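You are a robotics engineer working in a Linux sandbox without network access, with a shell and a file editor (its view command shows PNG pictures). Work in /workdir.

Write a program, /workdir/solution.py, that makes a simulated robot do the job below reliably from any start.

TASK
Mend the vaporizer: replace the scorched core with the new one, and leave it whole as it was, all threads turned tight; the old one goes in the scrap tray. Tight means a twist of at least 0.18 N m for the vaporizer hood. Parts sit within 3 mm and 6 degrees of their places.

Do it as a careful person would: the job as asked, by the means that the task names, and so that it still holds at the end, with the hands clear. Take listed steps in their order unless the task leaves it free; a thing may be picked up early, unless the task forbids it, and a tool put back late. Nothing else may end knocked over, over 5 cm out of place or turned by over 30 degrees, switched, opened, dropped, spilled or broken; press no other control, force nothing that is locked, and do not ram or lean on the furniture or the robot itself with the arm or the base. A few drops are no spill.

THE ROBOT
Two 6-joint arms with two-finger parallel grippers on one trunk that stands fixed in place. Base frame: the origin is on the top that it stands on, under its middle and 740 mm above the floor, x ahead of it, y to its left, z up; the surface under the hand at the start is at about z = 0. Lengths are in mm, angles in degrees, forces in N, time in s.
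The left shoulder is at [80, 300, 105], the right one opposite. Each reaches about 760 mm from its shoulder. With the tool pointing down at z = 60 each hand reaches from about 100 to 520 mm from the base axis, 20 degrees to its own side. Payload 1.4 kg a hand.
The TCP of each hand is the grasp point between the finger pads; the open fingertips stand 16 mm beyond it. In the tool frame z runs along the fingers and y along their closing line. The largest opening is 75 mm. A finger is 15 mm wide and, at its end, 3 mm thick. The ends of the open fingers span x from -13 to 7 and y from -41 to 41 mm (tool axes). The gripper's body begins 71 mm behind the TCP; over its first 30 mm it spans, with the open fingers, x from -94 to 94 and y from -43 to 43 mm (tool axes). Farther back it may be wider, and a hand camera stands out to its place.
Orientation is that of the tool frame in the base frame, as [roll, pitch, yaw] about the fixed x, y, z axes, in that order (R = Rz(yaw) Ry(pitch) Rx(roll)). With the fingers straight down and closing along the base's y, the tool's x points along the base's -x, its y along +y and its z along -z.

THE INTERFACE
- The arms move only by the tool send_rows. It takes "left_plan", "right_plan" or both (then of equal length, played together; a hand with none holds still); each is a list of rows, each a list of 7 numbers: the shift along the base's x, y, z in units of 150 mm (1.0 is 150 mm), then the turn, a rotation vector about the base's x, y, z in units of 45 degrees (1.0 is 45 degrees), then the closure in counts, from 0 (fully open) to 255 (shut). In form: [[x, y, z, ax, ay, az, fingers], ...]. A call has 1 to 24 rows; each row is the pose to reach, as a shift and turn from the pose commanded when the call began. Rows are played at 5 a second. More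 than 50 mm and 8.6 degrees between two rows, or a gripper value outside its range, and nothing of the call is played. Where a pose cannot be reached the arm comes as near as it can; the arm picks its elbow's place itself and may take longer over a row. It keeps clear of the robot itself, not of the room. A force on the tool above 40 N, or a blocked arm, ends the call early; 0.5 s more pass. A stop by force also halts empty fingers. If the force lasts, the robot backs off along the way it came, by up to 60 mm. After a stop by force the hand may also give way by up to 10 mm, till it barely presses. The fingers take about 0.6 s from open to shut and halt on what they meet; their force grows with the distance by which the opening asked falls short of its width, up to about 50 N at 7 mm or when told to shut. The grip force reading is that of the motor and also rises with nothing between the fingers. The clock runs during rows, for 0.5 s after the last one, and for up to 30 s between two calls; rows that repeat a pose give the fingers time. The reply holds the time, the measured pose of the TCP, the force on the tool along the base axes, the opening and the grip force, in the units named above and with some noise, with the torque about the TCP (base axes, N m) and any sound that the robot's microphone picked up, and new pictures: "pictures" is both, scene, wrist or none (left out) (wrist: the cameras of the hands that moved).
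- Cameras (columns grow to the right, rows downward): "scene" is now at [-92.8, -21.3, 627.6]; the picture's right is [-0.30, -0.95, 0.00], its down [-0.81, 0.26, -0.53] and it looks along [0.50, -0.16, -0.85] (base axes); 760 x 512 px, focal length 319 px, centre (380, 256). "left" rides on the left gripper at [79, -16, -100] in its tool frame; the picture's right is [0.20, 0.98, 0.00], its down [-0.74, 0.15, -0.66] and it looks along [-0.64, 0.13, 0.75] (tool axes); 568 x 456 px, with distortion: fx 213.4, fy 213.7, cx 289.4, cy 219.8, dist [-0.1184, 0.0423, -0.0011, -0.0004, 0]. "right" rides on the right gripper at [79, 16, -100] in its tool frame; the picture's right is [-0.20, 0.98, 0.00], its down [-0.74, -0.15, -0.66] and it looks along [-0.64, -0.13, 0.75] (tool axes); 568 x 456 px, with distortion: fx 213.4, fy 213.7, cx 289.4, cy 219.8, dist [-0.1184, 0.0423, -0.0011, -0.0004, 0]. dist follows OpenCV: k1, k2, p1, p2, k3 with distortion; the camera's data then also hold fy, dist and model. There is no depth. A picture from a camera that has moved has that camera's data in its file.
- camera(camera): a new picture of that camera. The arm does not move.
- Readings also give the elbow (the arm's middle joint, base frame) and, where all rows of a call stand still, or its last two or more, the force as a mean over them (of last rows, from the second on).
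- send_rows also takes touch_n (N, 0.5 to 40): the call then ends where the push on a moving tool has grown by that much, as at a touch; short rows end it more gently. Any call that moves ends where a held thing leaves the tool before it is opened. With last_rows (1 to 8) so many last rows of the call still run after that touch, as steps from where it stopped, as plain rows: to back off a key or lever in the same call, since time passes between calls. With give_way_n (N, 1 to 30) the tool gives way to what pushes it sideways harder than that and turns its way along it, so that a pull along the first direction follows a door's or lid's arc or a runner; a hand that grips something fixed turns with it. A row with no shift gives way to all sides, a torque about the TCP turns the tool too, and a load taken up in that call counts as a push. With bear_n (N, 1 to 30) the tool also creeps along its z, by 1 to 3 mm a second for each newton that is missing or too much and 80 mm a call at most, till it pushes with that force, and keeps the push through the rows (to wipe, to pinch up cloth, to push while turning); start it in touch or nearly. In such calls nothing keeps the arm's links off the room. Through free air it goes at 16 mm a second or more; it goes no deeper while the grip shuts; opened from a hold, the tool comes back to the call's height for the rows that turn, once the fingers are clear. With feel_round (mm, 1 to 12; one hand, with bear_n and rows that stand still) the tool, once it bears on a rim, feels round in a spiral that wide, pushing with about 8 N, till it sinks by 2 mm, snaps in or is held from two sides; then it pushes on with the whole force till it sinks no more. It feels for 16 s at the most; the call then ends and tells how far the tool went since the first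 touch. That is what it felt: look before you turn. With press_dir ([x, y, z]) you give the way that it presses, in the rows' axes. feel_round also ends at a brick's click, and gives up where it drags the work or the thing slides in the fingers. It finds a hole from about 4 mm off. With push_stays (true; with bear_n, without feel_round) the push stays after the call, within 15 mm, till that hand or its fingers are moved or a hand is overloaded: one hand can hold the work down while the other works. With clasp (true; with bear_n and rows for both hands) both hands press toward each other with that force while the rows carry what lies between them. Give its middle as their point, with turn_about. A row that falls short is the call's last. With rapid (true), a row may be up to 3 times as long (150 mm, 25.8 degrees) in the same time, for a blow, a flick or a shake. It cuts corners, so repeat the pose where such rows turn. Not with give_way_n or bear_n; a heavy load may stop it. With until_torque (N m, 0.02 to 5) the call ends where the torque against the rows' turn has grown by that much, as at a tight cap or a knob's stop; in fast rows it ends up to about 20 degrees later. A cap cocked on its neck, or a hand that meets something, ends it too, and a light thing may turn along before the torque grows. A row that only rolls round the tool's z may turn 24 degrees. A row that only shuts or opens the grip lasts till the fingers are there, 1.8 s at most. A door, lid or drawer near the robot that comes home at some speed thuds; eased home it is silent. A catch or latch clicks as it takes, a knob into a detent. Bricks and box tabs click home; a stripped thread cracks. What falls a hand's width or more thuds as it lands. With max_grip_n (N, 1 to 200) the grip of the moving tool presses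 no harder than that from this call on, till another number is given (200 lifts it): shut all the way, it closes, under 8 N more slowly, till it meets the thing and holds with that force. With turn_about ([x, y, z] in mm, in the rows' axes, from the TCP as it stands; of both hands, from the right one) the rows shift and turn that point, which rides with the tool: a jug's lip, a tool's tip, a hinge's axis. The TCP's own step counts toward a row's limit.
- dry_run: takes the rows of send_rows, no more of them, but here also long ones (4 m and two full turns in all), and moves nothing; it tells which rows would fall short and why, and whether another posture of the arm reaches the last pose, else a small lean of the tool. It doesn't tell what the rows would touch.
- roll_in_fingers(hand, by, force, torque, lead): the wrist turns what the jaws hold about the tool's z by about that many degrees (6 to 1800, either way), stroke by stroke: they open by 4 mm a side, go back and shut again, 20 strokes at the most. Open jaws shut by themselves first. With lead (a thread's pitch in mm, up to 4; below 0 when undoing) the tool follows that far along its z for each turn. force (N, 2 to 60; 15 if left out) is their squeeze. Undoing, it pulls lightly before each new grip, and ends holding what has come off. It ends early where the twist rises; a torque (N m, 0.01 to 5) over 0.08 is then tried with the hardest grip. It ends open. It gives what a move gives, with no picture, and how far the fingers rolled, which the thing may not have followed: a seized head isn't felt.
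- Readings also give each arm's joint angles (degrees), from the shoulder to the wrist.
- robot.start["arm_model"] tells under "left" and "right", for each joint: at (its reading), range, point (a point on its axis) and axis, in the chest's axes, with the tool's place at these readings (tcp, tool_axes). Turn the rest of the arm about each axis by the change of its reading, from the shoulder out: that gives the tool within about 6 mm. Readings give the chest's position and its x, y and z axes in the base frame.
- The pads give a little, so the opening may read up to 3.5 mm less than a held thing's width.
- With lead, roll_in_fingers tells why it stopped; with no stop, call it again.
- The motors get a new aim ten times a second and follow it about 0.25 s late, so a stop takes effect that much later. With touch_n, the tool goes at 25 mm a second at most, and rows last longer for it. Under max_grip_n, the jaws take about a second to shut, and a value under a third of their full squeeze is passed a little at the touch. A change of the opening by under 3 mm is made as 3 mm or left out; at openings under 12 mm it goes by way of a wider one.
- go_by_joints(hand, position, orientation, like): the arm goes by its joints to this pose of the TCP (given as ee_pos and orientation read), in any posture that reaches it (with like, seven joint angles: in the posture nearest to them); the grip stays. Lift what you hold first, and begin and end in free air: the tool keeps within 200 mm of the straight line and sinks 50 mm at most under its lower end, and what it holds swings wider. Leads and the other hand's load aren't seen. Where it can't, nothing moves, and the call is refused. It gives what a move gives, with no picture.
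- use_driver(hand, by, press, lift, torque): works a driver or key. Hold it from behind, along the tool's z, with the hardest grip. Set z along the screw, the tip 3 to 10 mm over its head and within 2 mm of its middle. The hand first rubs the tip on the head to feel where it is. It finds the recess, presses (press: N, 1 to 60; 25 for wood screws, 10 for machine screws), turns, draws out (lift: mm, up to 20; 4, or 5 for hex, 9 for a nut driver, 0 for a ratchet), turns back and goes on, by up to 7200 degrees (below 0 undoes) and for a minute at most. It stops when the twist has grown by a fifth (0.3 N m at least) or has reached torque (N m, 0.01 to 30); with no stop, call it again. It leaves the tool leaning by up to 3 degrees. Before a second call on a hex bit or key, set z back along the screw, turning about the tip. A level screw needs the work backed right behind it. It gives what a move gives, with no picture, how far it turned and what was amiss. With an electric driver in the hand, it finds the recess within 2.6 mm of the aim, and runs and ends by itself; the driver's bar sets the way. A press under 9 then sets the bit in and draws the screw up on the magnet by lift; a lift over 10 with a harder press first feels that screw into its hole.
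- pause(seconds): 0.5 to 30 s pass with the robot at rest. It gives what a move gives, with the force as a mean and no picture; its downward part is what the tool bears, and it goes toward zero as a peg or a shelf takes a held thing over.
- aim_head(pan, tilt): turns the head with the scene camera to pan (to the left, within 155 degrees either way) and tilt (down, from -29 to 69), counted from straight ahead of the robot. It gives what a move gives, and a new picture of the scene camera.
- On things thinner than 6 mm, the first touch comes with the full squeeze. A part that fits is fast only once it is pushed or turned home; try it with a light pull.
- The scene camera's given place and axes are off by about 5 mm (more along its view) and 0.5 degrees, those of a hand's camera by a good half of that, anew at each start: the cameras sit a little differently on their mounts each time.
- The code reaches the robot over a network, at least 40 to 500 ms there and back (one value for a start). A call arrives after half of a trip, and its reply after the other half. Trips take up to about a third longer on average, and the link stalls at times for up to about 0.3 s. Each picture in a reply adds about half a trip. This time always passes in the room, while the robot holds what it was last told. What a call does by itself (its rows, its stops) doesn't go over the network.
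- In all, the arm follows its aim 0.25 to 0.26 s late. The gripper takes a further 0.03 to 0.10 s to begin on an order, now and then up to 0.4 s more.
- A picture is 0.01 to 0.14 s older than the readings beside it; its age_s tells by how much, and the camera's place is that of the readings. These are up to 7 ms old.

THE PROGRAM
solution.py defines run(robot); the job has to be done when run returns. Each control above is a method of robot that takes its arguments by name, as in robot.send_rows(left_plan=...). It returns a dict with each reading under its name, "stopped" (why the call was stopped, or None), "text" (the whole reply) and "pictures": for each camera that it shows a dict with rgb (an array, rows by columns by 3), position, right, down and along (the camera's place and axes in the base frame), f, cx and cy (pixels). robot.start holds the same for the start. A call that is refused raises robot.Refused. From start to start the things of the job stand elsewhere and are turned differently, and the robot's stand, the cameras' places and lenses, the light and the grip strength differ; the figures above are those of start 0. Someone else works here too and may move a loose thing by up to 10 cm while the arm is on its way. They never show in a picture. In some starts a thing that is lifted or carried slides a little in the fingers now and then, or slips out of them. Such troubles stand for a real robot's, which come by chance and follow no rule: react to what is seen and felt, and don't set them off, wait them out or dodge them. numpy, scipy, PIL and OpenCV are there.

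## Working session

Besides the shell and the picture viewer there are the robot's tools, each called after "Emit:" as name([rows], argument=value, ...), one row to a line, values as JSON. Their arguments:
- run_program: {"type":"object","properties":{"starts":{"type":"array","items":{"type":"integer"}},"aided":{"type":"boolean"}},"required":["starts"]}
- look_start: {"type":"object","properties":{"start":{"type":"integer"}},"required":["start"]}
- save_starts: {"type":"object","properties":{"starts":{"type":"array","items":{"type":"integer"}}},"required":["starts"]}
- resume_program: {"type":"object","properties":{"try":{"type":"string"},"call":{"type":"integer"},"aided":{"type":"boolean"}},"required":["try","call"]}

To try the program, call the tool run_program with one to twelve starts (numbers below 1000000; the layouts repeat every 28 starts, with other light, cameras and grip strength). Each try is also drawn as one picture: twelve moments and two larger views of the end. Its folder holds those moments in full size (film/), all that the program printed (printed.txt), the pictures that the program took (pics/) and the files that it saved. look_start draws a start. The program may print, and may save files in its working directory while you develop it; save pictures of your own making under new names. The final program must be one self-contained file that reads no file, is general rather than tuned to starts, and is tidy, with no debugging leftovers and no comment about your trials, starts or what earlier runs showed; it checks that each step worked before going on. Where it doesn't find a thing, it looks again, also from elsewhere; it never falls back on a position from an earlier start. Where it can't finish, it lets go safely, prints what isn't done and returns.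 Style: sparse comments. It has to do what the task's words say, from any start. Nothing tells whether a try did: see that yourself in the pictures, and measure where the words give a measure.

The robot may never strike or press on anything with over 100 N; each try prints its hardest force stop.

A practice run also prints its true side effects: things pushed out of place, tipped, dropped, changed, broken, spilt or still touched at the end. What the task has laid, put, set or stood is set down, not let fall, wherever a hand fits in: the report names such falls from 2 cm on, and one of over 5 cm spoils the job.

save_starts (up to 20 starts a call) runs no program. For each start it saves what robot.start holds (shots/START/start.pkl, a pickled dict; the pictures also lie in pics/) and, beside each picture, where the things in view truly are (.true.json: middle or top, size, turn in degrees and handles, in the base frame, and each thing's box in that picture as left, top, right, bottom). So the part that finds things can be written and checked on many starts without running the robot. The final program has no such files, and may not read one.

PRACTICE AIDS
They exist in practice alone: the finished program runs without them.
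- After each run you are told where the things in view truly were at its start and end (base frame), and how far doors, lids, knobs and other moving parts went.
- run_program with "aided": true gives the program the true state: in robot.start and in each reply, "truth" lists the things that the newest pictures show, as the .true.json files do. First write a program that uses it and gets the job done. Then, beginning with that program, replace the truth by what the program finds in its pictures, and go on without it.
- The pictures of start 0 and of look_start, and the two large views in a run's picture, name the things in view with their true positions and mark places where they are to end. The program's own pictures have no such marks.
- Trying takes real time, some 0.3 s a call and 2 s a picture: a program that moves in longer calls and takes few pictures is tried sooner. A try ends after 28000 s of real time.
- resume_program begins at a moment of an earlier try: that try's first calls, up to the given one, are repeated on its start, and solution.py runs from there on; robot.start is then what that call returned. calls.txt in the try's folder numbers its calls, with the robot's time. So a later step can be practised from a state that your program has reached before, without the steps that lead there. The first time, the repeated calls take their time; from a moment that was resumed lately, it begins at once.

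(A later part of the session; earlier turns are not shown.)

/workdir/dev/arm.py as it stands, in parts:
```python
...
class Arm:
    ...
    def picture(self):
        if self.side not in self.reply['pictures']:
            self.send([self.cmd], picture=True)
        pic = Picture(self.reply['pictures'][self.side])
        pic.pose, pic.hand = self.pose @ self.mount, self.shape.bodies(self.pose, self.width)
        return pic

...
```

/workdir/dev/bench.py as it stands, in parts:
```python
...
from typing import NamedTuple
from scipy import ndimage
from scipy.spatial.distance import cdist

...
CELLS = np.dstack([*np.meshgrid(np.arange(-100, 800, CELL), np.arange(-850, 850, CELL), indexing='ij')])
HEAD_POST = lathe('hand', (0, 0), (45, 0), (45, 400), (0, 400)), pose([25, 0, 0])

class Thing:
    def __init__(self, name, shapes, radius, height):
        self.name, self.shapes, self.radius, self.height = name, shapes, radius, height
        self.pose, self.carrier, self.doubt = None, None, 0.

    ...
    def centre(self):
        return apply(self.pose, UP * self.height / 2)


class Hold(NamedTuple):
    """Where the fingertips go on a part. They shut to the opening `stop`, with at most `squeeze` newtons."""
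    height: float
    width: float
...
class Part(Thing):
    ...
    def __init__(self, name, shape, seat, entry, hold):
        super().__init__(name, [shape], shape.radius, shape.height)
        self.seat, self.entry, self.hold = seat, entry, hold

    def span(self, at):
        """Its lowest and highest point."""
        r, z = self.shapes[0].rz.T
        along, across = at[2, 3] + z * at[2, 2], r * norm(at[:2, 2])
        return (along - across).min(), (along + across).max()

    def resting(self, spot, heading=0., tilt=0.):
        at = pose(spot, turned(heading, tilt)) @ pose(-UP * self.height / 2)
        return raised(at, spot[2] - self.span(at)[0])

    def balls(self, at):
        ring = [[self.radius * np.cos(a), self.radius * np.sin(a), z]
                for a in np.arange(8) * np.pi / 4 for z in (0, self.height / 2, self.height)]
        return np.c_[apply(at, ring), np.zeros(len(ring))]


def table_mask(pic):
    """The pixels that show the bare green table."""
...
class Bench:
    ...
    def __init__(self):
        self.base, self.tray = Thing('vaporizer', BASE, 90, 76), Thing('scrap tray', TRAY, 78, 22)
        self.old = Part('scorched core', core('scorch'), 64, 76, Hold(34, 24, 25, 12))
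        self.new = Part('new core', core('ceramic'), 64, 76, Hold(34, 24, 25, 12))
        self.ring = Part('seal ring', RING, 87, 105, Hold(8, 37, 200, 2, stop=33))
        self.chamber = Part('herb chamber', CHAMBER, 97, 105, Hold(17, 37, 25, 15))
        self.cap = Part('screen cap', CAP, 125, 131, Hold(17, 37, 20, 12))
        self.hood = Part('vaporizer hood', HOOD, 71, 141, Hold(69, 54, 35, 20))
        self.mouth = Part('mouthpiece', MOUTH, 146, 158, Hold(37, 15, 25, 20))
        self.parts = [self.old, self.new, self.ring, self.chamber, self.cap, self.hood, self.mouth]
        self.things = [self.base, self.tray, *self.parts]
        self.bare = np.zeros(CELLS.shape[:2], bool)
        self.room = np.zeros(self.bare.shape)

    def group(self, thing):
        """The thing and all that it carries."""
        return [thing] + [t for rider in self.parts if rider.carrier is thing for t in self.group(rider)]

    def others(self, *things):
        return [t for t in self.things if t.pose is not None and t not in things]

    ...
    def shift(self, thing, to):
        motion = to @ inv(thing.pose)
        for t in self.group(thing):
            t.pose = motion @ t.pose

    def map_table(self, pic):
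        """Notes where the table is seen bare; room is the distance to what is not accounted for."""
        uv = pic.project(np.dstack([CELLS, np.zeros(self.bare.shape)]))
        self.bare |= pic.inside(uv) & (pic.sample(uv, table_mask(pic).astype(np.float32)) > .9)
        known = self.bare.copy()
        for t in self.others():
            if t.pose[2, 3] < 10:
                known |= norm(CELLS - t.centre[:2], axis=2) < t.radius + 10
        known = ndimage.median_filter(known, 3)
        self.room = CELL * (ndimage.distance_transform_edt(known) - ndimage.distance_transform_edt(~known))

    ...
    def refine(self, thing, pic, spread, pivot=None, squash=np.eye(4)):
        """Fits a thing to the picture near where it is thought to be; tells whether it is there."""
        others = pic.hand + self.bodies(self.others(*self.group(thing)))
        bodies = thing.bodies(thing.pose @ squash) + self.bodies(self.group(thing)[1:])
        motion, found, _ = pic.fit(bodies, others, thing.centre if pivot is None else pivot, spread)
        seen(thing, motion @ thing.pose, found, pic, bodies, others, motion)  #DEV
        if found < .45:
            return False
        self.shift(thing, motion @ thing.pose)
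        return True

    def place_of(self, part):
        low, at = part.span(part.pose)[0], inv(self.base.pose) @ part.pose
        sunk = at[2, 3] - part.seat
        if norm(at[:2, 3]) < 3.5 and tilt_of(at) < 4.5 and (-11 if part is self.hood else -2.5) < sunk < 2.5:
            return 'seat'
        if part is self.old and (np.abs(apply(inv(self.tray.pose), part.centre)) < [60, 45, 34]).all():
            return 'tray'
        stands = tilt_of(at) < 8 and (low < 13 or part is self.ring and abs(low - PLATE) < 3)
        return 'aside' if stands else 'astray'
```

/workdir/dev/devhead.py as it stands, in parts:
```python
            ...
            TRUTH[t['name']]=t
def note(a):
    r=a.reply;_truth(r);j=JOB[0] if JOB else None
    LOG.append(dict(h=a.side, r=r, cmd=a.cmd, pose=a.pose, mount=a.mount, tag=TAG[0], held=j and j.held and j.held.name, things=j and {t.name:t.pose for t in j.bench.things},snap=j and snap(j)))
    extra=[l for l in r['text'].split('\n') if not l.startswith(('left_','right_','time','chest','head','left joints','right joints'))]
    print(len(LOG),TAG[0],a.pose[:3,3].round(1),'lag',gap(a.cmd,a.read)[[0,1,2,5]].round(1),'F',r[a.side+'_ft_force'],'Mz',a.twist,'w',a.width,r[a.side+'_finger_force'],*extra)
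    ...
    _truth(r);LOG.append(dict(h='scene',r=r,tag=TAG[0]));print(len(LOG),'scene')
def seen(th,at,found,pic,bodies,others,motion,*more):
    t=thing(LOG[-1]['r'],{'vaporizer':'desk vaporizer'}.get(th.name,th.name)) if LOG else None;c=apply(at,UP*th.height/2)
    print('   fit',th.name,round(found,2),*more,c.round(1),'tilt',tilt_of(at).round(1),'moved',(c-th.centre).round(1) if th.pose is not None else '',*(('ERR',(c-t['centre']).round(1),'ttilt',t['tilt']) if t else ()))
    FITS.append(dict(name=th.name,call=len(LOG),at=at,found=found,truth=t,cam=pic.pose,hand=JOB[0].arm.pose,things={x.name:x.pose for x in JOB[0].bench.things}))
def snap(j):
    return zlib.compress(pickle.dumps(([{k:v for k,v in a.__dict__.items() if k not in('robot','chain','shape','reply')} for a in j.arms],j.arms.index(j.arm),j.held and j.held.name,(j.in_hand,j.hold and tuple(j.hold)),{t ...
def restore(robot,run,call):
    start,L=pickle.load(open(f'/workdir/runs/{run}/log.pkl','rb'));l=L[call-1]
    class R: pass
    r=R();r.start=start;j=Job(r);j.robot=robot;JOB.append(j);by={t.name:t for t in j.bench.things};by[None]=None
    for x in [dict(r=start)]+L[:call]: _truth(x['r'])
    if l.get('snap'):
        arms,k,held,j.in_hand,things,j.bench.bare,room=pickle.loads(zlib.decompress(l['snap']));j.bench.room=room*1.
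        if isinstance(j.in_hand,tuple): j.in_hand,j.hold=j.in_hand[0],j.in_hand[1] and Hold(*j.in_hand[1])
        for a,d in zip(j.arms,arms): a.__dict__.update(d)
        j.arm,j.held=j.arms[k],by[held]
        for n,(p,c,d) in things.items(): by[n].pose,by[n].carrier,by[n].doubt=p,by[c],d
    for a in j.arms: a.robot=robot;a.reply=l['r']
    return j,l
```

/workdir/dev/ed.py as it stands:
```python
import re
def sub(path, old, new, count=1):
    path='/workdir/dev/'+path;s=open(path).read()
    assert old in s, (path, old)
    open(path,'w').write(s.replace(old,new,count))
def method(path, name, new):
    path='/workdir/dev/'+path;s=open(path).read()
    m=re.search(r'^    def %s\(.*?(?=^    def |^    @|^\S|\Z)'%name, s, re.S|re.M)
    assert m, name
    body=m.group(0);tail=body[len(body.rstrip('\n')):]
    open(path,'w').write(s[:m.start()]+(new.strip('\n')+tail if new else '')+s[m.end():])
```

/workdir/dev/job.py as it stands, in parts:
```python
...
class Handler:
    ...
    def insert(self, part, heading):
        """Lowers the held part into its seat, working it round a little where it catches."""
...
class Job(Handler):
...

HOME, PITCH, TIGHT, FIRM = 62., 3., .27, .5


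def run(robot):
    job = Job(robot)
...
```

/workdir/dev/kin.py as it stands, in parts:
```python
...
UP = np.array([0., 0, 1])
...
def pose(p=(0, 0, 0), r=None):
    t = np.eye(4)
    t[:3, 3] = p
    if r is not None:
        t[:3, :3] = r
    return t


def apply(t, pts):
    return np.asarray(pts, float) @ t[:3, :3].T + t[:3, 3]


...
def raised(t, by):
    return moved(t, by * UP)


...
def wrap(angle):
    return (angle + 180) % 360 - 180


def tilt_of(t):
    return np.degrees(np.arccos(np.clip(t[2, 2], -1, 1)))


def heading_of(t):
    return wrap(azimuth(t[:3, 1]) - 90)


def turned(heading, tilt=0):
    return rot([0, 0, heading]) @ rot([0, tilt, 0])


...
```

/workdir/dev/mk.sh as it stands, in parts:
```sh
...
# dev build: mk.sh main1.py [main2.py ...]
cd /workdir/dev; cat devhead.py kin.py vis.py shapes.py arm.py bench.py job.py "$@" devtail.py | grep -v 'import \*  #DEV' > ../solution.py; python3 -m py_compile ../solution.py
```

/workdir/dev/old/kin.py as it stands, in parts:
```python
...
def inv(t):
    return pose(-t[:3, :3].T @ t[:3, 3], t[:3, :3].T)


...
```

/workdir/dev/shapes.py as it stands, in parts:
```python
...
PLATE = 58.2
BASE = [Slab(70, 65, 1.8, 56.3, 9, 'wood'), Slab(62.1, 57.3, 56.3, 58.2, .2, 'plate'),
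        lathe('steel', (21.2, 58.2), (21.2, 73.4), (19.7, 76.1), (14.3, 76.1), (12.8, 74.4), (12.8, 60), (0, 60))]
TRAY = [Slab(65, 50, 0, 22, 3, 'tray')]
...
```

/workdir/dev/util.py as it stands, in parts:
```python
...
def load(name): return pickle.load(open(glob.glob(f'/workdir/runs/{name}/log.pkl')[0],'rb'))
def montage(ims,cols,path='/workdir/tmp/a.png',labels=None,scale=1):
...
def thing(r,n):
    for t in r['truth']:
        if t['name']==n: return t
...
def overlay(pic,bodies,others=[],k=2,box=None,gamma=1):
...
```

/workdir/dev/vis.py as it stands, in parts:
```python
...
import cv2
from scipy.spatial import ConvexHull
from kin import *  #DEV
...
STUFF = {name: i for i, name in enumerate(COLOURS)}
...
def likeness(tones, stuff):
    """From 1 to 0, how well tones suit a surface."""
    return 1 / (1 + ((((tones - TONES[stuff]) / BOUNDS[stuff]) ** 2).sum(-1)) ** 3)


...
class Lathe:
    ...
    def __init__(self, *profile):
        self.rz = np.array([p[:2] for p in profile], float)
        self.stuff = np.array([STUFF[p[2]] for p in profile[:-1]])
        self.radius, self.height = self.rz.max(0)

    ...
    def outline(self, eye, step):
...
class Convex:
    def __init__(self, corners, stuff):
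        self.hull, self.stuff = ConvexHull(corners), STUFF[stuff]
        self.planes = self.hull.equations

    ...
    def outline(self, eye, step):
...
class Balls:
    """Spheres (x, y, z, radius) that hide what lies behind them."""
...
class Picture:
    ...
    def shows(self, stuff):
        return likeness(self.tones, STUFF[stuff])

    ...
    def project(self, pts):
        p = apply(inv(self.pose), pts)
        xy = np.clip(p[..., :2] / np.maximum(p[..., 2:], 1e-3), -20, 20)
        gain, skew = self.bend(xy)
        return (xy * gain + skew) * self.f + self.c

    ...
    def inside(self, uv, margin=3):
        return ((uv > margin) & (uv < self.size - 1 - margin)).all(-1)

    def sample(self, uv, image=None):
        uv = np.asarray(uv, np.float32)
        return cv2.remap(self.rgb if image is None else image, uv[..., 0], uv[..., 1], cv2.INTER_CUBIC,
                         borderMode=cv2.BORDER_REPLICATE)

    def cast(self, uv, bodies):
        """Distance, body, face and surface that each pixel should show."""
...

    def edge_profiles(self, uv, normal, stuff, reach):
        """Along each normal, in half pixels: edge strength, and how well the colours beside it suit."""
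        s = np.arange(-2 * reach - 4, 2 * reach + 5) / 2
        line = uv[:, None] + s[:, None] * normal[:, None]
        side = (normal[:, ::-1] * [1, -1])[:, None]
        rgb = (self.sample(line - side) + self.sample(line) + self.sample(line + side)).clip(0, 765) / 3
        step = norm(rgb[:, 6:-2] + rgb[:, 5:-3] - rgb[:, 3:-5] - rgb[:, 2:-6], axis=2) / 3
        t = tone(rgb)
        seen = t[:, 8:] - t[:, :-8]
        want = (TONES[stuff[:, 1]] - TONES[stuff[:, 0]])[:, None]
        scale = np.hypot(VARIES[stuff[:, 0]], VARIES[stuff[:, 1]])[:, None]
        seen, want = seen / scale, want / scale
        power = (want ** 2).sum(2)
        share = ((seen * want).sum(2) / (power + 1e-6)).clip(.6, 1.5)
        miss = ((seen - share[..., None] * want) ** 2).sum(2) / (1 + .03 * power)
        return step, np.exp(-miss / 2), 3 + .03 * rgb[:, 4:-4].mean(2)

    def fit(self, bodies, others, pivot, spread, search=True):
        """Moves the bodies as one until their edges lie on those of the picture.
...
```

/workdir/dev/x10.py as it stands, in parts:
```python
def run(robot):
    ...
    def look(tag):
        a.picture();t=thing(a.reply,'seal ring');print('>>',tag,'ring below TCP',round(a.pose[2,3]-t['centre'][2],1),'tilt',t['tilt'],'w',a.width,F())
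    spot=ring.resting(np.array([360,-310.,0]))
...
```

View /workdir/tmp/a.png

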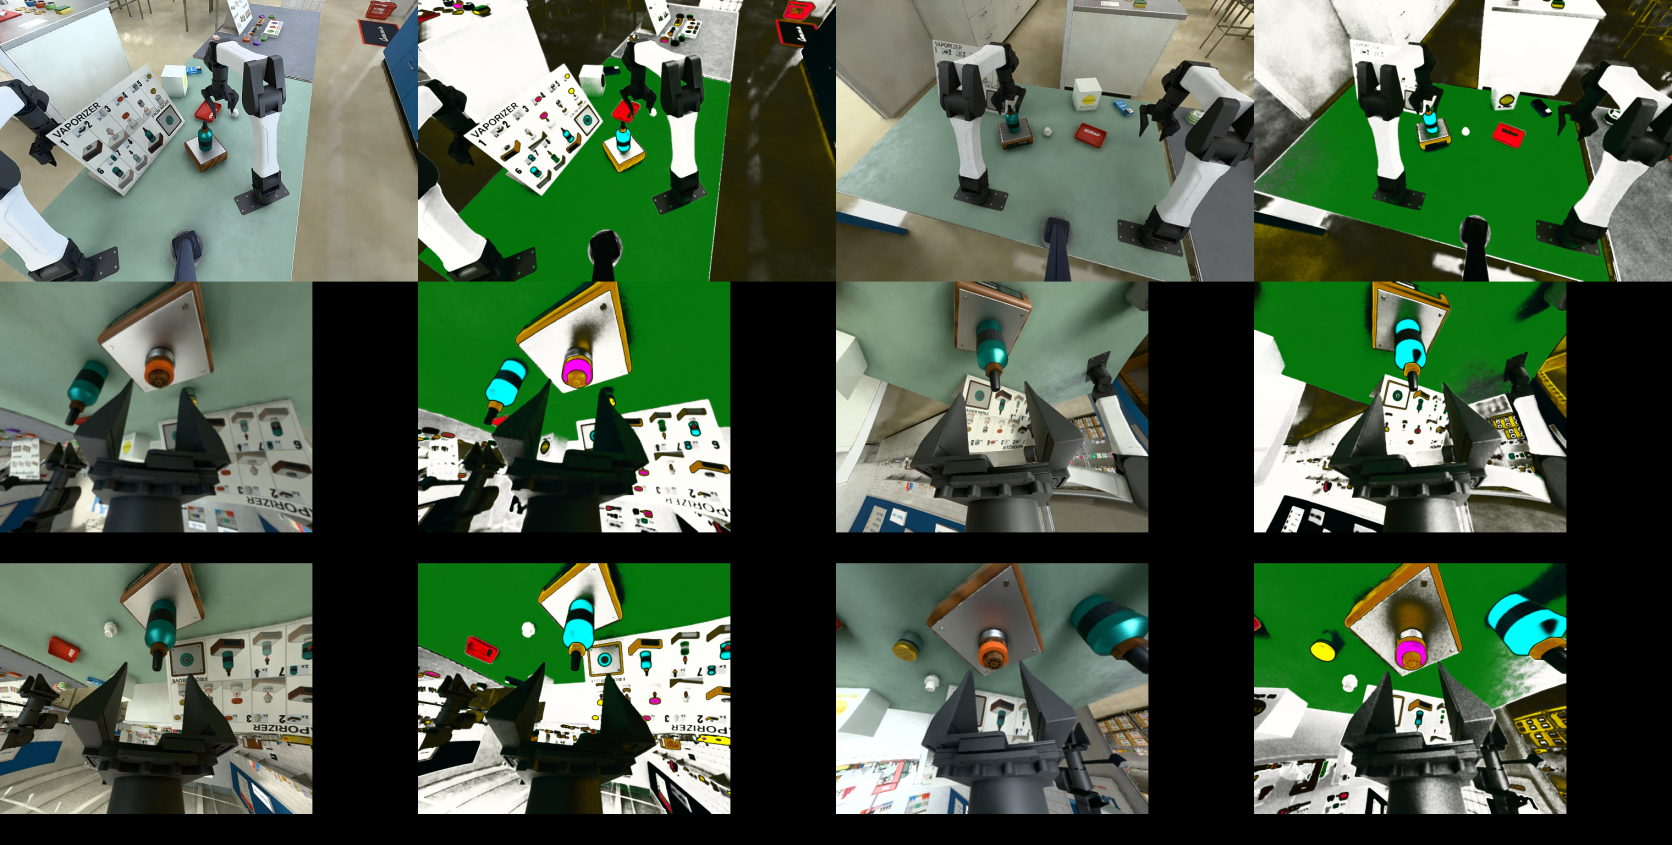

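```bash
cd /workdir/dev; cp bench.py old/bench_024.py; python3 - <<'E'
from ed import *
import re
s=open('bench.py').read()
s=re.sub(r'def table_mask\(pic\):.*?\n\n\nclass Bench','''def box_mean(image, uv, half):
    """The mean of an image over squares round these pixels."""
    total, size = cv2.integral(np.float32(image), sdepth=cv2.CV_64F), image.shape[::-1]
    (u0, v0), (u1, v1) = (np.rint(uv + .5 + s * half[:, None]).clip(0, size).astype(int).T for s in (-1, 1))
    return (total[v1, u1] - total[v0, u1] - total[v1, u0] + total[v0, u0]) / ((u1 - u0) * (v1 - v0)).clip(1)


class Bench''',s,flags=re.S)
open('bench.py','w').write(s)
sub('bench.py',"pic.sample(uv, table_mask(pic).astype(np.float32)) > .9","pic.sample(uv, pic.shows('table')) > .8")
sub('vis.py','return likeness(self.tones, STUFF[stuff])','return np.float32(likeness(self.tones, STUFF[stuff]))')
sub('bench.py','''    def __init__(self, name, shapes, radius, height):
        self.name, self.shapes, self.radius, self.height = name, shapes, radius, height
''','''    def __init__(self, name, shapes, radius, height, colours):
        self.name, self.shapes, self.radius, self.height, self.colours = name, shapes, radius, height, colours
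''')
sub('bench.py','''        return apply(self.pose, UP * self.height / 2)
''','''        return apply(self.pose, UP * self.height / 2)

    def stances(self, spot):
        """The ways it may stand there, each with how far it may be off."""
        return [(pose(spot, turned(heading)), [18, 18, 3, 0, 0, 14]) for heading in range(0, 180, 30)]
''')
sub('bench.py',"super().__init__(name, [shape], shape.radius, shape.height)","super().__init__(name, [shape], shape.radius, shape.height, [c for c in STUFF if STUFF[c] in shape.stuff])")
sub('bench.py','''    def balls(self, at):''','''    def stances(self, spot):
        off = 5 + self.height / 10
        return ([(self.resting(spot, 0, tilt), [off, off, 2.5, 0, 0, 0]) for tilt in (0, 180)]
                + [(self.resting(spot, heading, 96), [off, off, 2.5, 6, 6, 18]) for heading in range(0, 360, 40)])

    def balls(self, at):''')
sub('bench.py',"Thing('vaporizer', BASE, 90, 76), Thing('scrap tray', TRAY, 78, 22)","Thing('vaporizer', BASE, 90, 76, ['wood', 'teal']), Thing('scrap tray', TRAY, 78, 22, ['tray'])")
sub('bench.py','''    def place_of(self, part):''','''    def spots(self, thing, pic, others):
        """Places on the table, tray or plate where the picture has an unexplained patch of the thing's colours."""
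        coarse = np.dstack(np.meshgrid(*[np.arange(1, n, 4) for n in pic.size])) + .5
        expected = np.uint8(pic.cast(coarse.reshape(-1, 2), others)[3]).reshape(coarse.shape[:2])
        expected = cv2.resize(expected, pic.size, interpolation=cv2.INTER_NEAREST)
        known = likeness(pic.tones, expected)
        own = np.max([pic.shows(c) for c in thing.colours], 0) * (1 - known)
        spots = np.c_[CELLS.reshape(-1, 2), np.zeros(CELLS.size // 2)]
        for t, half, level in ((self.base, [66, 61], PLATE), (self.tray, [60, 45], 4)):
            if t in self.others(thing) and thing in self.parts:
                spots[(np.abs(apply(inv(t.pose), spots)[:, :2]) < half).all(1), 2] = level
        middles = spots + UP * min(thing.radius, thing.height / 2)
        uv, scale = pic.project(middles), pic.f[0] / apply(inv(pic.pose), middles)[:, 2].clip(30)
        wide = scale * (1.6 * max(thing.radius, thing.height / 2) + 10)
        merit = box_mean(own, uv, .8 * thing.radius * scale) - box_mean(own, uv, wide)
        merit *= pic.inside(uv) * (3 * box_mean(known * (expected < STUFF['hand']), uv, wide) - .5).clip(0, 1)
        for _ in range(4):
            i = merit.argmax()
            if merit[i] > .06:
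                self.merit = merit[i]  #DEV
                yield spots[i]
                merit[norm(spots - spots[i], axis=1) < thing.radius + 15] = 0

    def rate(self, thing, at, spread, pic, others):
        """Fits the thing from a guess: how well its edges and colours then suit the picture, and its pose."""
        riders = [(s, inv(thing.pose) @ t) for s, t in self.bodies(self.group(thing)[1:])]
        bodies = thing.bodies(at) + [(s, at @ t) for s, t in riders]
        motion, found, _ = pic.fit(bodies, others, apply(at, UP * thing.height / 2), spread)
        own, around = pic.agreement([(s, motion @ t) for s, t in bodies], others) if found > .3 else (0, 0)
        return found * own * np.sqrt(around), motion @ at, (found, own, around)

    def place_of(self, part):''')
sub('vis.py','''    def edge_profiles(self''','''    def agreement(self, bodies, others):
        """How far the pixels of the bodies have their colours, and those round them that of what lies behind."""
        eye = self.pose[:3, 3]
        corners = np.vstack([self.project(apply(t, s.outline(apply(inv(t), eye), 10)[0])) for s, t in bodies])
        uv = np.dstack(np.meshgrid(*np.linspace(corners.min(0) - 6, corners.max(0) + 6, 40).T))
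        tones, uv = self.sample(uv, self.tones).reshape(-1, 3), uv.reshape(-1, 2)
        whole, (_, which, _, stuff) = self.cast(uv, bodies)[1] >= 0, self.cast(uv, bodies + others)
        open_ = self.inside(uv) & (stuff < STUFF['hand'])
        own, around = open_ & whole & (which < len(bodies)), open_ & ~whole
        if own.sum() < .35 * whole.sum() + 1 or not around.any():
            return 0., 0.
        suits = likeness(tones, stuff)
        return suits[own].mean(), suits[around].mean()

    def edge_profiles(self''')
E
cat > ../tmp/s1.py <<'E'
import sys;sys.path.insert(0,'/workdir/dev')
from util import *
from job import *
import time
class R: pass
for n in map(int,sys.argv[1:]):
    r=R();r.start=pickle.load(open(f'/workdir/shots/{n}/start.pkl','rb'));j=Job(r);b=j.bench
    T={t['name']:t for t in json.load(open(f'/workdir/shots/{n}/pics/000_scene.true.json'))['things']}
    p=Picture(r.start['pictures']['scene']);p.hand=[(Balls(a.balls(a.q,a.width)+[0,0,0,4]),pose()) for a in j.arms]
    out=[];t0=time.time()
    for th,name in ((b.base,'desk vaporizer'),(b.tray,'scrap tray'),(b.new,'new core')):
        others=p.hand+b.bodies(b.others(th));res=[]
        for spot in b.spots(th,p,others):
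            s,at,d=max((b.rate(th,at,sp,p,others) for at,sp in th.stances(spot)),key=lambda r:r[0])
            e=norm(at[:2,3]-T[name]['centre'][:2]) if name in T else 999
            res.append((s,at,d,e,b.merit,norm(spot[:2]-T[name]['centre'][:2]) if name in T else 999))
        good=[x for x in res if x[3]<35];bad=[x for x in res if x[3]>=35]
        g=max(good,key=lambda r:r[0]) if good else None
        out.append(f"{name[-5:]} "+(f"{g[0]:.2f} {np.round(g[2],2)} m{g[4]:.2f} e{g[5]:.0f}>{g[3]:.0f} a{(wrap(2*(heading_of(g[1])-T[name]['yaw']))/2 if th is not b.new else tilt_of(g[1])):.0f}" if g else 'NONE')+' bad '+','.join(f'{x[0]:.2f}' for x in bad))
        if g: th.pose=g[1]
    print(n,' | '.join(out),round(time.time()-t0),flush=True)
E
python3 ../tmp/s1.py $(seq 0 2 27) > ../tmp/o1.txt & python3 ../tmp/s1.py $(seq 1 2 27) > ../tmp/o2.txt; wait; sort -n ../tmp/o1.txt ../tmp/o2.txt
```

```text
0 rizer 0.32 [0.52 0.64 0.9 ] m0.20 e14>1 a0 bad 0.00,0.00 |  tray 0.42 [0.73 0.64 0.78] m0.08 e45>6 a4 bad 0.08 |  core 0.95 [0.98 0.99 0.96] m0.76 e4>1 a0 bad 0.37,0.21,0.33 2
1 rizer 0.35 [0.6  0.61 0.89] m0.22 e23>6 a-0 bad 0.00 |  tray 0.61 [0.88 0.77 0.82] m0.23 e36>7 a-1 bad 0.26 |  core 0.91 [0.99 0.93 0.97] m0.79 e9>6 a0 bad 0.29,0.00,0.00 2
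2 rizer 0.24 [0.54 0.5  0.85] m0.24 e7>6 a-0 bad 0.00,0.00 |  tray 0.50 [0.66 0.78 0.94] m0.45 e12>8 a-0 bad 0.00 |  core 0.91 [0.95 0.98 0.97] m0.77 e6>4 a0 bad 0.30,0.40,0.42 2
3 rizer 0.33 [0.59 0.61 0.86] m0.22 e14>13 a0 bad 0.00 |  tray 0.00 [1. 0. 0.] m0.15 e80>16 a-2 bad  |  core 0.91 [0.96 0.97 0.97] m0.68 e9>14 a0 bad 0.36,0.33,0.23 2
4 rizer 0.31 [0.55 0.61 0.86] m0.18 e18>3 a0 bad 0.00,0.00 |  tray NONE bad  |  core 0.94 [0.96 0.99 0.97] m0.76 e5>3 a0 bad 0.51,0.34,0.10 2
5 rizer 0.23 [0.43 0.56 0.88] m0.19 e17>4 a0 bad  |  tray 0.60 [0.88 0.77 0.8 ] m0.11 e58>5 a-0 bad 0.00 |  core 0.73 [0.96 0.86 0.78] m0.72 e9>16 a92 bad 0.51,0.47,0.20 2
6 rizer 0.34 [0.59 0.63 0.84] m0.24 e9>9 a0 bad 0.00,0.00,0.00 |  tray NONE bad  |  core NONE bad 0.61,0.30,0.17,0.26 2
7 rizer 0.37 [0.6  0.66 0.9 ] m0.22 e16>3 a-0 bad 0.00,0.00 |  tray 0.53 [0.76 0.75 0.89] m0.30 e2>5 a1 bad 0.00,0.00 |  core NONE bad 0.30,0.24,0.35,0.26 2
8 rizer 0.29 [0.54 0.58 0.81] m0.19 e11>4 a-0 bad 0.00 |  tray 0.66 [0.94 0.78 0.81] m0.29 e40>6 a0 bad  |  core 0.85 [0.97 0.97 0.83] m0.75 e8>4 a0 bad 0.46,0.35,0.40 2
9 rizer 0.25 [0.47 0.59 0.85] m0.21 e12>2 a-0 bad 0.00,0.00 |  tray NONE bad  |  core 0.91 [0.96 0.97 0.97] m0.77 e3>2 a0 bad 0.40,0.28,0.23 2
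10 rizer 0.26 [0.5  0.58 0.82] m0.24 e3>3 a1 bad 0.00 |  tray 0.63 [0.85 0.79 0.88] m0.47 e4>5 a0 bad 0.16 |  core 0.92 [0.98 0.95 0.98] m0.76 e2>0 a0 bad 0.38,0.33,0.19 2
11 rizer 0.29 [0.55 0.61 0.75] m0.27 e18>13 a1 bad 0.04,0.00 |  tray NONE bad  |  core 0.86 [0.97 0.93 0.9 ] m0.75 e9>11 a0 bad 0.40,0.40,0.28 2
12 rizer 0.37 [0.61 0.65 0.86] m0.21 e20>5 a0 bad 0.00,0.05 |  tray 0.65 [0.93 0.76 0.86] m0.42 e23>8 a-0 bad 0.14 |  core NONE bad 0.38,0.46,0.28,0.30 2
13 rizer 0.32 [0.56 0.6  0.91] m0.21 e11>6 a-0 bad 0.00,0.00 |  tray 0.40 [0.69 0.66 0.75] m0.16 e58>8 a4 bad  |  core 0.85 [0.92 0.94 0.98] m0.78 e9>5 a0 bad 0.37,0.44,0.34 2
14 rizer 0.31 [0.56 0.6  0.85] m0.22 e21>10 a0 bad 0.00 |  tray NONE bad  |  core 0.88 [0.96 0.93 0.96] m0.68 e13>15 a0 bad 0.37,0.32,0.09 1
15 rizer 0.27 [0.5  0.56 0.92] m0.17 e9>9 a1 bad 0.00 |  tray 0.40 [0.59 0.7  0.93] m0.39 e7>11 a-0 bad 0.12 |  core 0.84 [0.92 0.92 0.99] m0.74 e12>12 a0 bad 0.40,0.34,0.33 2
16 rizer 0.31 [0.58 0.58 0.86] m0.19 e12>5 a0 bad 0.00 |  tray 0.74 [0.94 0.82 0.9 ] m0.50 e4>4 a-1 bad 0.00,0.00 |  core 0.82 [0.96 0.91 0.88] m0.73 e9>7 a0 bad 0.39,0.30,0.42 2
17 rizer 0.33 [0.63 0.62 0.71] m0.21 e9>4 a0 bad 0.00 |  tray 0.41 [0.68 0.65 0.88] m0.15 e56>19 a-90 bad  |  core NONE bad 0.30,0.14,0.33,0.25 2
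18 rizer 0.24 [0.56 0.49 0.8 ] m0.21 e16>5 a-0 bad 0.00,0.02 |  tray 0.65 [0.9  0.76 0.92] m0.42 e11>7 a-1 bad 0.15,0.00,0.00 |  core 0.88 [0.97 0.91 0.99] m0.72 e12>5 a0 bad 0.09,0.26,0.22 2
19 rizer 0.28 [0.51 0.6  0.8 ] m0.21 e20>10 a-0 bad 0.00,0.00 |  tray 0.62 [1.   0.74 0.7 ] m0.30 e52>8 a-1 bad  |  core 0.75 [0.95 0.88 0.8 ] m0.69 e11>11 a0 bad 0.38,0.44,0.26 2
20 rizer 0.31 [0.57 0.58 0.86] m0.22 e24>8 a0 bad 0.00,0.05 |  tray 0.00 [0.81 0.   0.  ] m0.07 e28>4 a2 bad 0.00 |  core 0.91 [0.95 0.98 0.98] m0.77 e5>6 a0 bad 0.59,0.39,0.63 2
21 rizer 0.37 [0.66 0.62 0.82] m0.24 e19>5 a-0 bad 0.00,0.00 |  tray 0.69 [0.88 0.82 0.91] m0.48 e10>9 a-0 bad 0.00,0.00 |  core 0.93 [0.95 0.99 0.98] m0.76 e4>5 a0 bad 0.43,0.29,0.38 2
22 rizer 0.22 [0.58 0.55 0.48] m0.20 e3>4 a-1 bad 0.00 |  tray 0.48 [0.79 0.77 0.61] m0.22 e18>4 a-1 bad 0.00 |  core 0.90 [0.98 0.97 0.91] m0.77 e9>8 a0 bad 0.34,0.17,0.25 2
23 rizer 0.32 [0.53 0.65 0.85] m0.20 e20>7 a1 bad 0.00,0.00 |  tray 0.49 [0.75 0.83 0.63] m0.28 e49>18 a3 bad 0.00 |  core 0.85 [0.99 0.91 0.9 ] m0.73 e14>12 a0 bad 0.31,0.34,0.23 2
24 rizer 0.30 [0.57 0.62 0.72] m0.19 e17>1 a0 bad 0.00 |  tray NONE bad  |  core NONE bad 0.30,0.24,0.27,0.25 2
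25 rizer 0.27 [0.58 0.49 0.84] m0.19 e10>8 a1 bad 0.00 |  tray 0.59 [0.9  0.71 0.86] m0.17 e66>15 a-89 bad  |  core 0.80 [0.97 0.88 0.89] m0.76 e8>6 a0 bad 0.71,0.49,0.27 1
26 rizer 0.27 [0.43 0.68 0.87] m0.25 e3>7 a0 bad 0.00,0.00 |  tray NONE bad  |  core 0.90 [0.99 0.94 0.95] m0.76 e12>10 a0 bad 0.29,0.34,0.25 2
27 rizer 0.15 [0.49 0.45 0.43] m0.16 e24>3 a1 bad  |  tray 0.55 [0.74 0.78 0.9 ] m0.45 e12>5 a-1 bad 0.00,0.00,0.00 |  core 0.90 [0.94 0.96 0.98] m0.73 e1>4 a0 bad 0.58,0.31,0.33 2
```

```bash
cd /workdir/dev; cat > ../tmp/s2.py <<'E'
import sys;sys.path.insert(0,'/workdir/dev')
from util import *
from job import *
class R: pass
ims=[];lab=[]
for n in (4,5,6,20,25,27,7,12,17,24):
    r=R();r.start=pickle.load(open(f'/workdir/shots/{n}/start.pkl','rb'));j=Job(r);b=j.bench
    T={t['name']:t for t in json.load(open(f'/workdir/shots/{n}/pics/000_scene.true.json'))['things']}
    p=Picture(r.start['pictures']['scene']);p.hand=[(Balls(a.balls(a.q,a.width)+[0,0,0,4]),pose()) for a in j.arms]
    for th,name in ((b.base,'desk vaporizer'),(b.tray,'scrap tray'),(b.new,'new core')):
        others=p.hand+b.bodies(b.others(th));res=[]
        for spot in b.spots(th,p,others):
            res.append(max((b.rate(th,at,sp,p,others) for at,sp in th.stances(spot)),key=lambda r:r[0]))
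            if th is b.new and .45<res[-1][0]<.75: ims.append(overlay(p,th.bodies(res[-1][1]),others,k=4,box=(res[-1][1][:3,3],28)));lab.append(f'{n} {np.round(res[-1][2],2)}')
        if res and max(x[0] for x in res)>.14: th.pose=max(res,key=lambda r:r[0])[1]
    if n in (7,12,17,24): ims.append(overlay(p,[],k=4,box=(T['new core']['centre'],28)));lab.append(f'miss {n}')
montage(ims,6,labels=lab)
E
python3 ../tmp/s2.py
```

```text
(no output)
```

View /workdir/tmp/a.png

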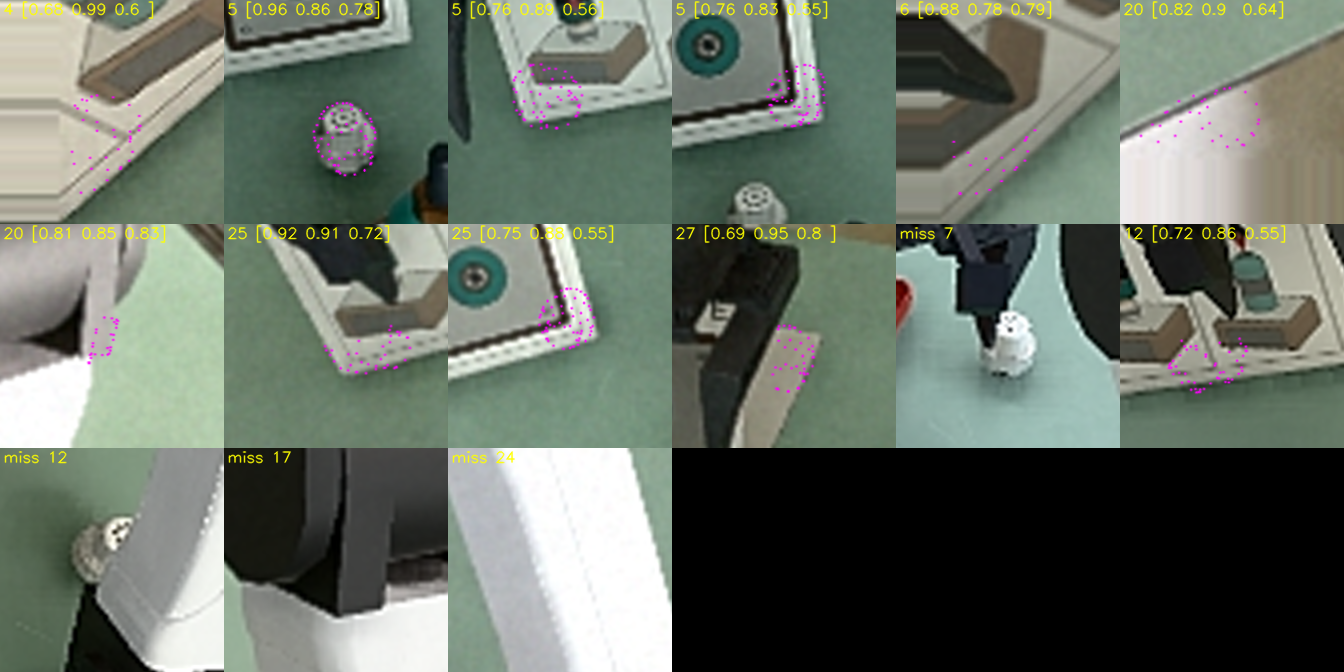

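```bash
cd /workdir/dev; python3 - <<'E'
from ed import *
method('vis.py','agreement','''
    def agreement(self, bodies, others):
        """How far the bodies' pixels have their colours, how far those round them
        have the colours of what lies behind, and how much of the bodies is in view."""
        eye = self.pose[:3, 3]
        corners = np.vstack([self.project(apply(t, s.outline(apply(inv(t), eye), 10)[0])) for s, t in bodies])
        low, high = corners.min(0).clip(-self.size), np.minimum(corners.max(0), 2 * self.size)
        margin = 3 + (high - low) / 8
        uv = np.dstack(np.meshgrid(*np.linspace(low - margin, high + margin, 40).T))
        tones, uv = self.sample(uv, self.tones).reshape(-1, 3), uv.reshape(-1, 2)
        whole, (_, which, _, stuff) = self.cast(uv, bodies)[1] >= 0, self.cast(uv, bodies + others)
        in_view = self.inside(uv) & (stuff < STUFF['hand'])
        own = in_view & whole & (which < len(bodies))
        rim = ndimage.binary_dilation(whole.reshape(40, 40), iterations=5).ravel() & ~whole
        if not own.any() or not rim.any():
            return 0., 0., 0.
        suits = np.where(in_view, likeness(tones, stuff), .5)
        return suits[own].mean(), suits[rim].mean(), own.sum() / whole.sum()
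''')
sub('vis.py','from scipy.spatial import','from scipy import ndimage\nfrom scipy.spatial import')
sub('bench.py','from scipy import ndimage\n','')
sub('bench.py','self.pose, self.carrier, self.doubt = None, None, 0.','self.pose, self.carrier, self.doubt, self.lost = pose(), None, 0., True')
sub('bench.py','if t.pose is not None and t not in things','if not t.lost and t not in things')
method('bench.py','rate','''
    def guesses(self, thing, pic, others):
        if thing in self.parts and pic.inside(pic.project(apply(self.base.pose, UP * thing.entry))):
            for z in np.arange(HOME if thing is self.hood else thing.seat, thing.entry + 3, 9):
                yield raised(self.base.pose, z), [3, 3, 4, 5, 5, 0]
            for heading in range(0, 360, 45) if thing is self.ring else ():
                cocked = pose(apply(self.base.pose, UP * (thing.entry - 2)), turned(heading, 30))
                yield cocked @ pose([4, 0, -3]), [3, 3, 3, 9, 9, 0]
        for spot in self.spots(thing, pic, others):
            yield from thing.stances(spot)

    def rate(self, members, at, spread, pic, others):
        """Fits a thing and its riders from a guess: how well edges and colours then suit the picture, and its pose."""
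        thing = members[0]
        bodies = [(shape, at @ inv(thing.pose) @ t) for shape, t in self.bodies(members)]
        motion, found, _ = pic.fit(bodies, others, apply(at, UP * thing.height / 2), spread)
        own, rim, in_view = pic.agreement([(s, motion @ t) for s, t in bodies], others) if found > .3 else (0, 0, 0)
        self.detail = found, own, rim, in_view  #DEV
        return found * own * rim * np.sqrt(in_view) / thing.usual, motion @ at, members

    def find(self, thing, pic, anywhere=True):
        """Looks for a thing where it is thought to be, or anywhere in the picture; tells whether it is seen."""
        group = self.group(thing)
        others = pic.hand + self.bodies(self.others(*group))
        lying = 8 < tilt_of(thing.pose) < 172
        tilt, off = 2.5 * (lying or thing.pose[2, 3] > 13), thing.doubt
        guesses = [(thing.pose, [off, off, min(4, .6 * off), tilt, tilt, 6 * (lying or thing not in self.parts)])] * (not thing.lost)
        sets = [group]
        if anywhere:
            guesses += self.guesses(thing, pic, others)
            sets += [[thing]] * (thing in self.parts and len(group) > 1)
        merit, at, members = max([self.rate(members, *guess, pic, others) for guess in guesses for members in sets],
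                                 key=lambda r: r[0], default=(0, thing.pose, group))
        seen(thing, at, merit, pic, 'any' if anywhere else 'near', len(members))  #DEV
        if merit < .6:
            return False
        for t in group:
            t.lost, t.carrier = t not in members, t.carrier if t in members[1:] else None
        self.shift(thing, at)
        thing.doubt = max(2.5, (norm(thing.centre - pic.pose[:3, 3]) - 140) / 35)
        if thing in self.parts and norm((thing.centre - self.base.centre)[:2]) < 80 and thing.span(at)[0] > PLATE - 8:
            thing.carrier = self.base
        return True
''')
sub('bench.py','radius, height, colours):','radius, height, colours, usual=.5):')
sub('bench.py','        self.pose, self.carrier','        self.usual = usual\n        self.pose, self.carrier')
sub('bench.py',"seen(thing, motion @ thing.pose, found, pic, bodies, others, motion)  #DEV","seen(thing, motion @ thing.pose, found, pic)  #DEV")
sub('devhead.py','def seen(th,at,found,pic,bodies,others,motion,*more):','def seen(th,at,found,pic,*more):')
sub('devhead.py',"things={x.name:x.pose for x in JOB[0].bench.things}","more=more,things={x.name:None if x.lost else x.pose for x in JOB[0].bench.things}")
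sub('devhead.py',"{t.name:(t.pose,t.carrier and t.carrier.name,t.doubt) for t","{t.name:(t.pose,t.carrier and t.carrier.name,t.doubt,t.lost) for t")
sub('devhead.py',"for n,(p,c,d) in things.items(): by[n].pose,by[n].carrier,by[n].doubt=p,by[c],d","for n,(p,c,d,*lost) in things.items(): by[n].pose,by[n].carrier,by[n].doubt,by[n].lost=p,by[c],d,bool(lost and lost[0])")
sub('job.py','HOME, PITCH, TIGHT, FIRM = 62., 3., .27, .5\n\n\n','')
sub('bench.py','HEAD_POST =','HOME, PITCH, TIGHT, FIRM = 62., 3., .27, .45\nHEAD_POST =')
E
cat > offl.py <<'E'
# offline helpers
from util import *
import bench,job
from job import *
exec(open('/workdir/dev/devhead.py').read().split('def restore')[0].split('def note(a)')[0])
exec('def restore'+open('/workdir/dev/devhead.py').read().split('def restore')[1].replace("pickle.load(open(f'/workdir/runs/{run}/log.pkl','rb'))","cached(run)"))
import functools
cached=functools.lru_cache(1)(load)
LAST={}
def _seen(th,at,found,pic,*more): LAST.update(at=at,merit=found,more=more)
bench.seen=_seen
TN={'vaporizer':'desk vaporizer'}
def at_call(run,call):
    j,l=restore(None,run,call);JOB.clear();pic=None
    if l['h']=='scene': pic=j.scene_picture(l['r'])
    elif l['h'] in l['r']['pictures']: pic=[a for a in j.arms if a.side==l['h']][0].picture()
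    return j,l,pic
E
```

```text
(no output)
```

```bash
cd /workdir/runs; for r in 020 021 022; do echo == $r; grep '>>' ${r}_start0/out.txt | grep -v 'stop$' | sed 's/ring below TCP/below/' | cut -c4-80 | paste -sd'|' | sed 's/|=====/\n/g' | cut -c1-260; done
```

```text
== 020

== 021
===== 0 15 25|grip 35.6 11.4|lifted below 16.0 tilt 1 w 18.5 21.5 core [278.0, -105.0, 85.0]| a.picture();t=thing(a.reply,'seal ring');print('>>',tag,'below',round(a.pose
== 022
===== table 36 36.4 0.0 10.8|carried below 24.8 tilt 0 w 36.4 0.0
 table 35.5 35.6 0.1 11.5|carried below 15.3 tilt 1 w 35.8 1.3
 table 35 34.7 1.5 10.1|carried below 18.1 tilt 0 w 34.7 1.5
 table 34.5 34.7 0.9 10.9|carried below 26.2 tilt 0 w 34.7 0.0
 table 34 33.6 0.7 12.7|carried below 12.8 tilt 0 w 33.6 0.6
 table 33.5 33.3 0.9 12.1|carried below 12.2 tilt 0 w 33.3 0.7
 table 33 33.3 0.7 12.3|carried below 12.0 tilt 0 w 33.3 0.9
 8 8|grip 34.5 36.1 9.8 13.1|lifted below 18.2 tilt 1 w 34.4 0.6|carried below 16.2 tilt 1 w 34.2 0.6
 8 15|grip 34.5 36.4 9.3 12.5|lifted below 16.2 tilt 1 w 34.7 1.1|carried below 16.0 tilt 1 w 34.7 0.2
 12 8|grip 33.9 35.8 14.1 11.9|lifted below 14.5 tilt 2 w 33.3 1.5|carried below 12.0 tilt 2 w 33.3 1.0
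 12 15|grip 33.9 36.1 13.3 12.9|lifted below 16.9 tilt 0 w 33.6 0.4|carried below 14.3 tilt 1 w 33.6 1.0
 5 8|grip 34.9 35.8 6.8 12.1|lifted below 14.7 tilt 2 w 34.7 0.7|carried below 14.0 tilt 2 w 34.7 0.6
 8 4|grip 34.5 36.4 8.9 11.5|lifted below 12.5 tilt 2 w 34.7 0.3|carried below 10.5 tilt 2 w 34.7 0.8
 8 8|grip 34.5 36.4 11.8 11.6|grip 34.7 36.4 10.6 11.6|lifted below 16.8 tilt 0 w 34.4 1.0|carried below 15.8 tilt 1 w 34.4 0.8
 12 8|grip 33.9 35.6 9.1 12.4|lifted below 20.4 tilt 2 w 33.9 1.6|carried below -49.4 tilt 0 w 33.6 0.1
```

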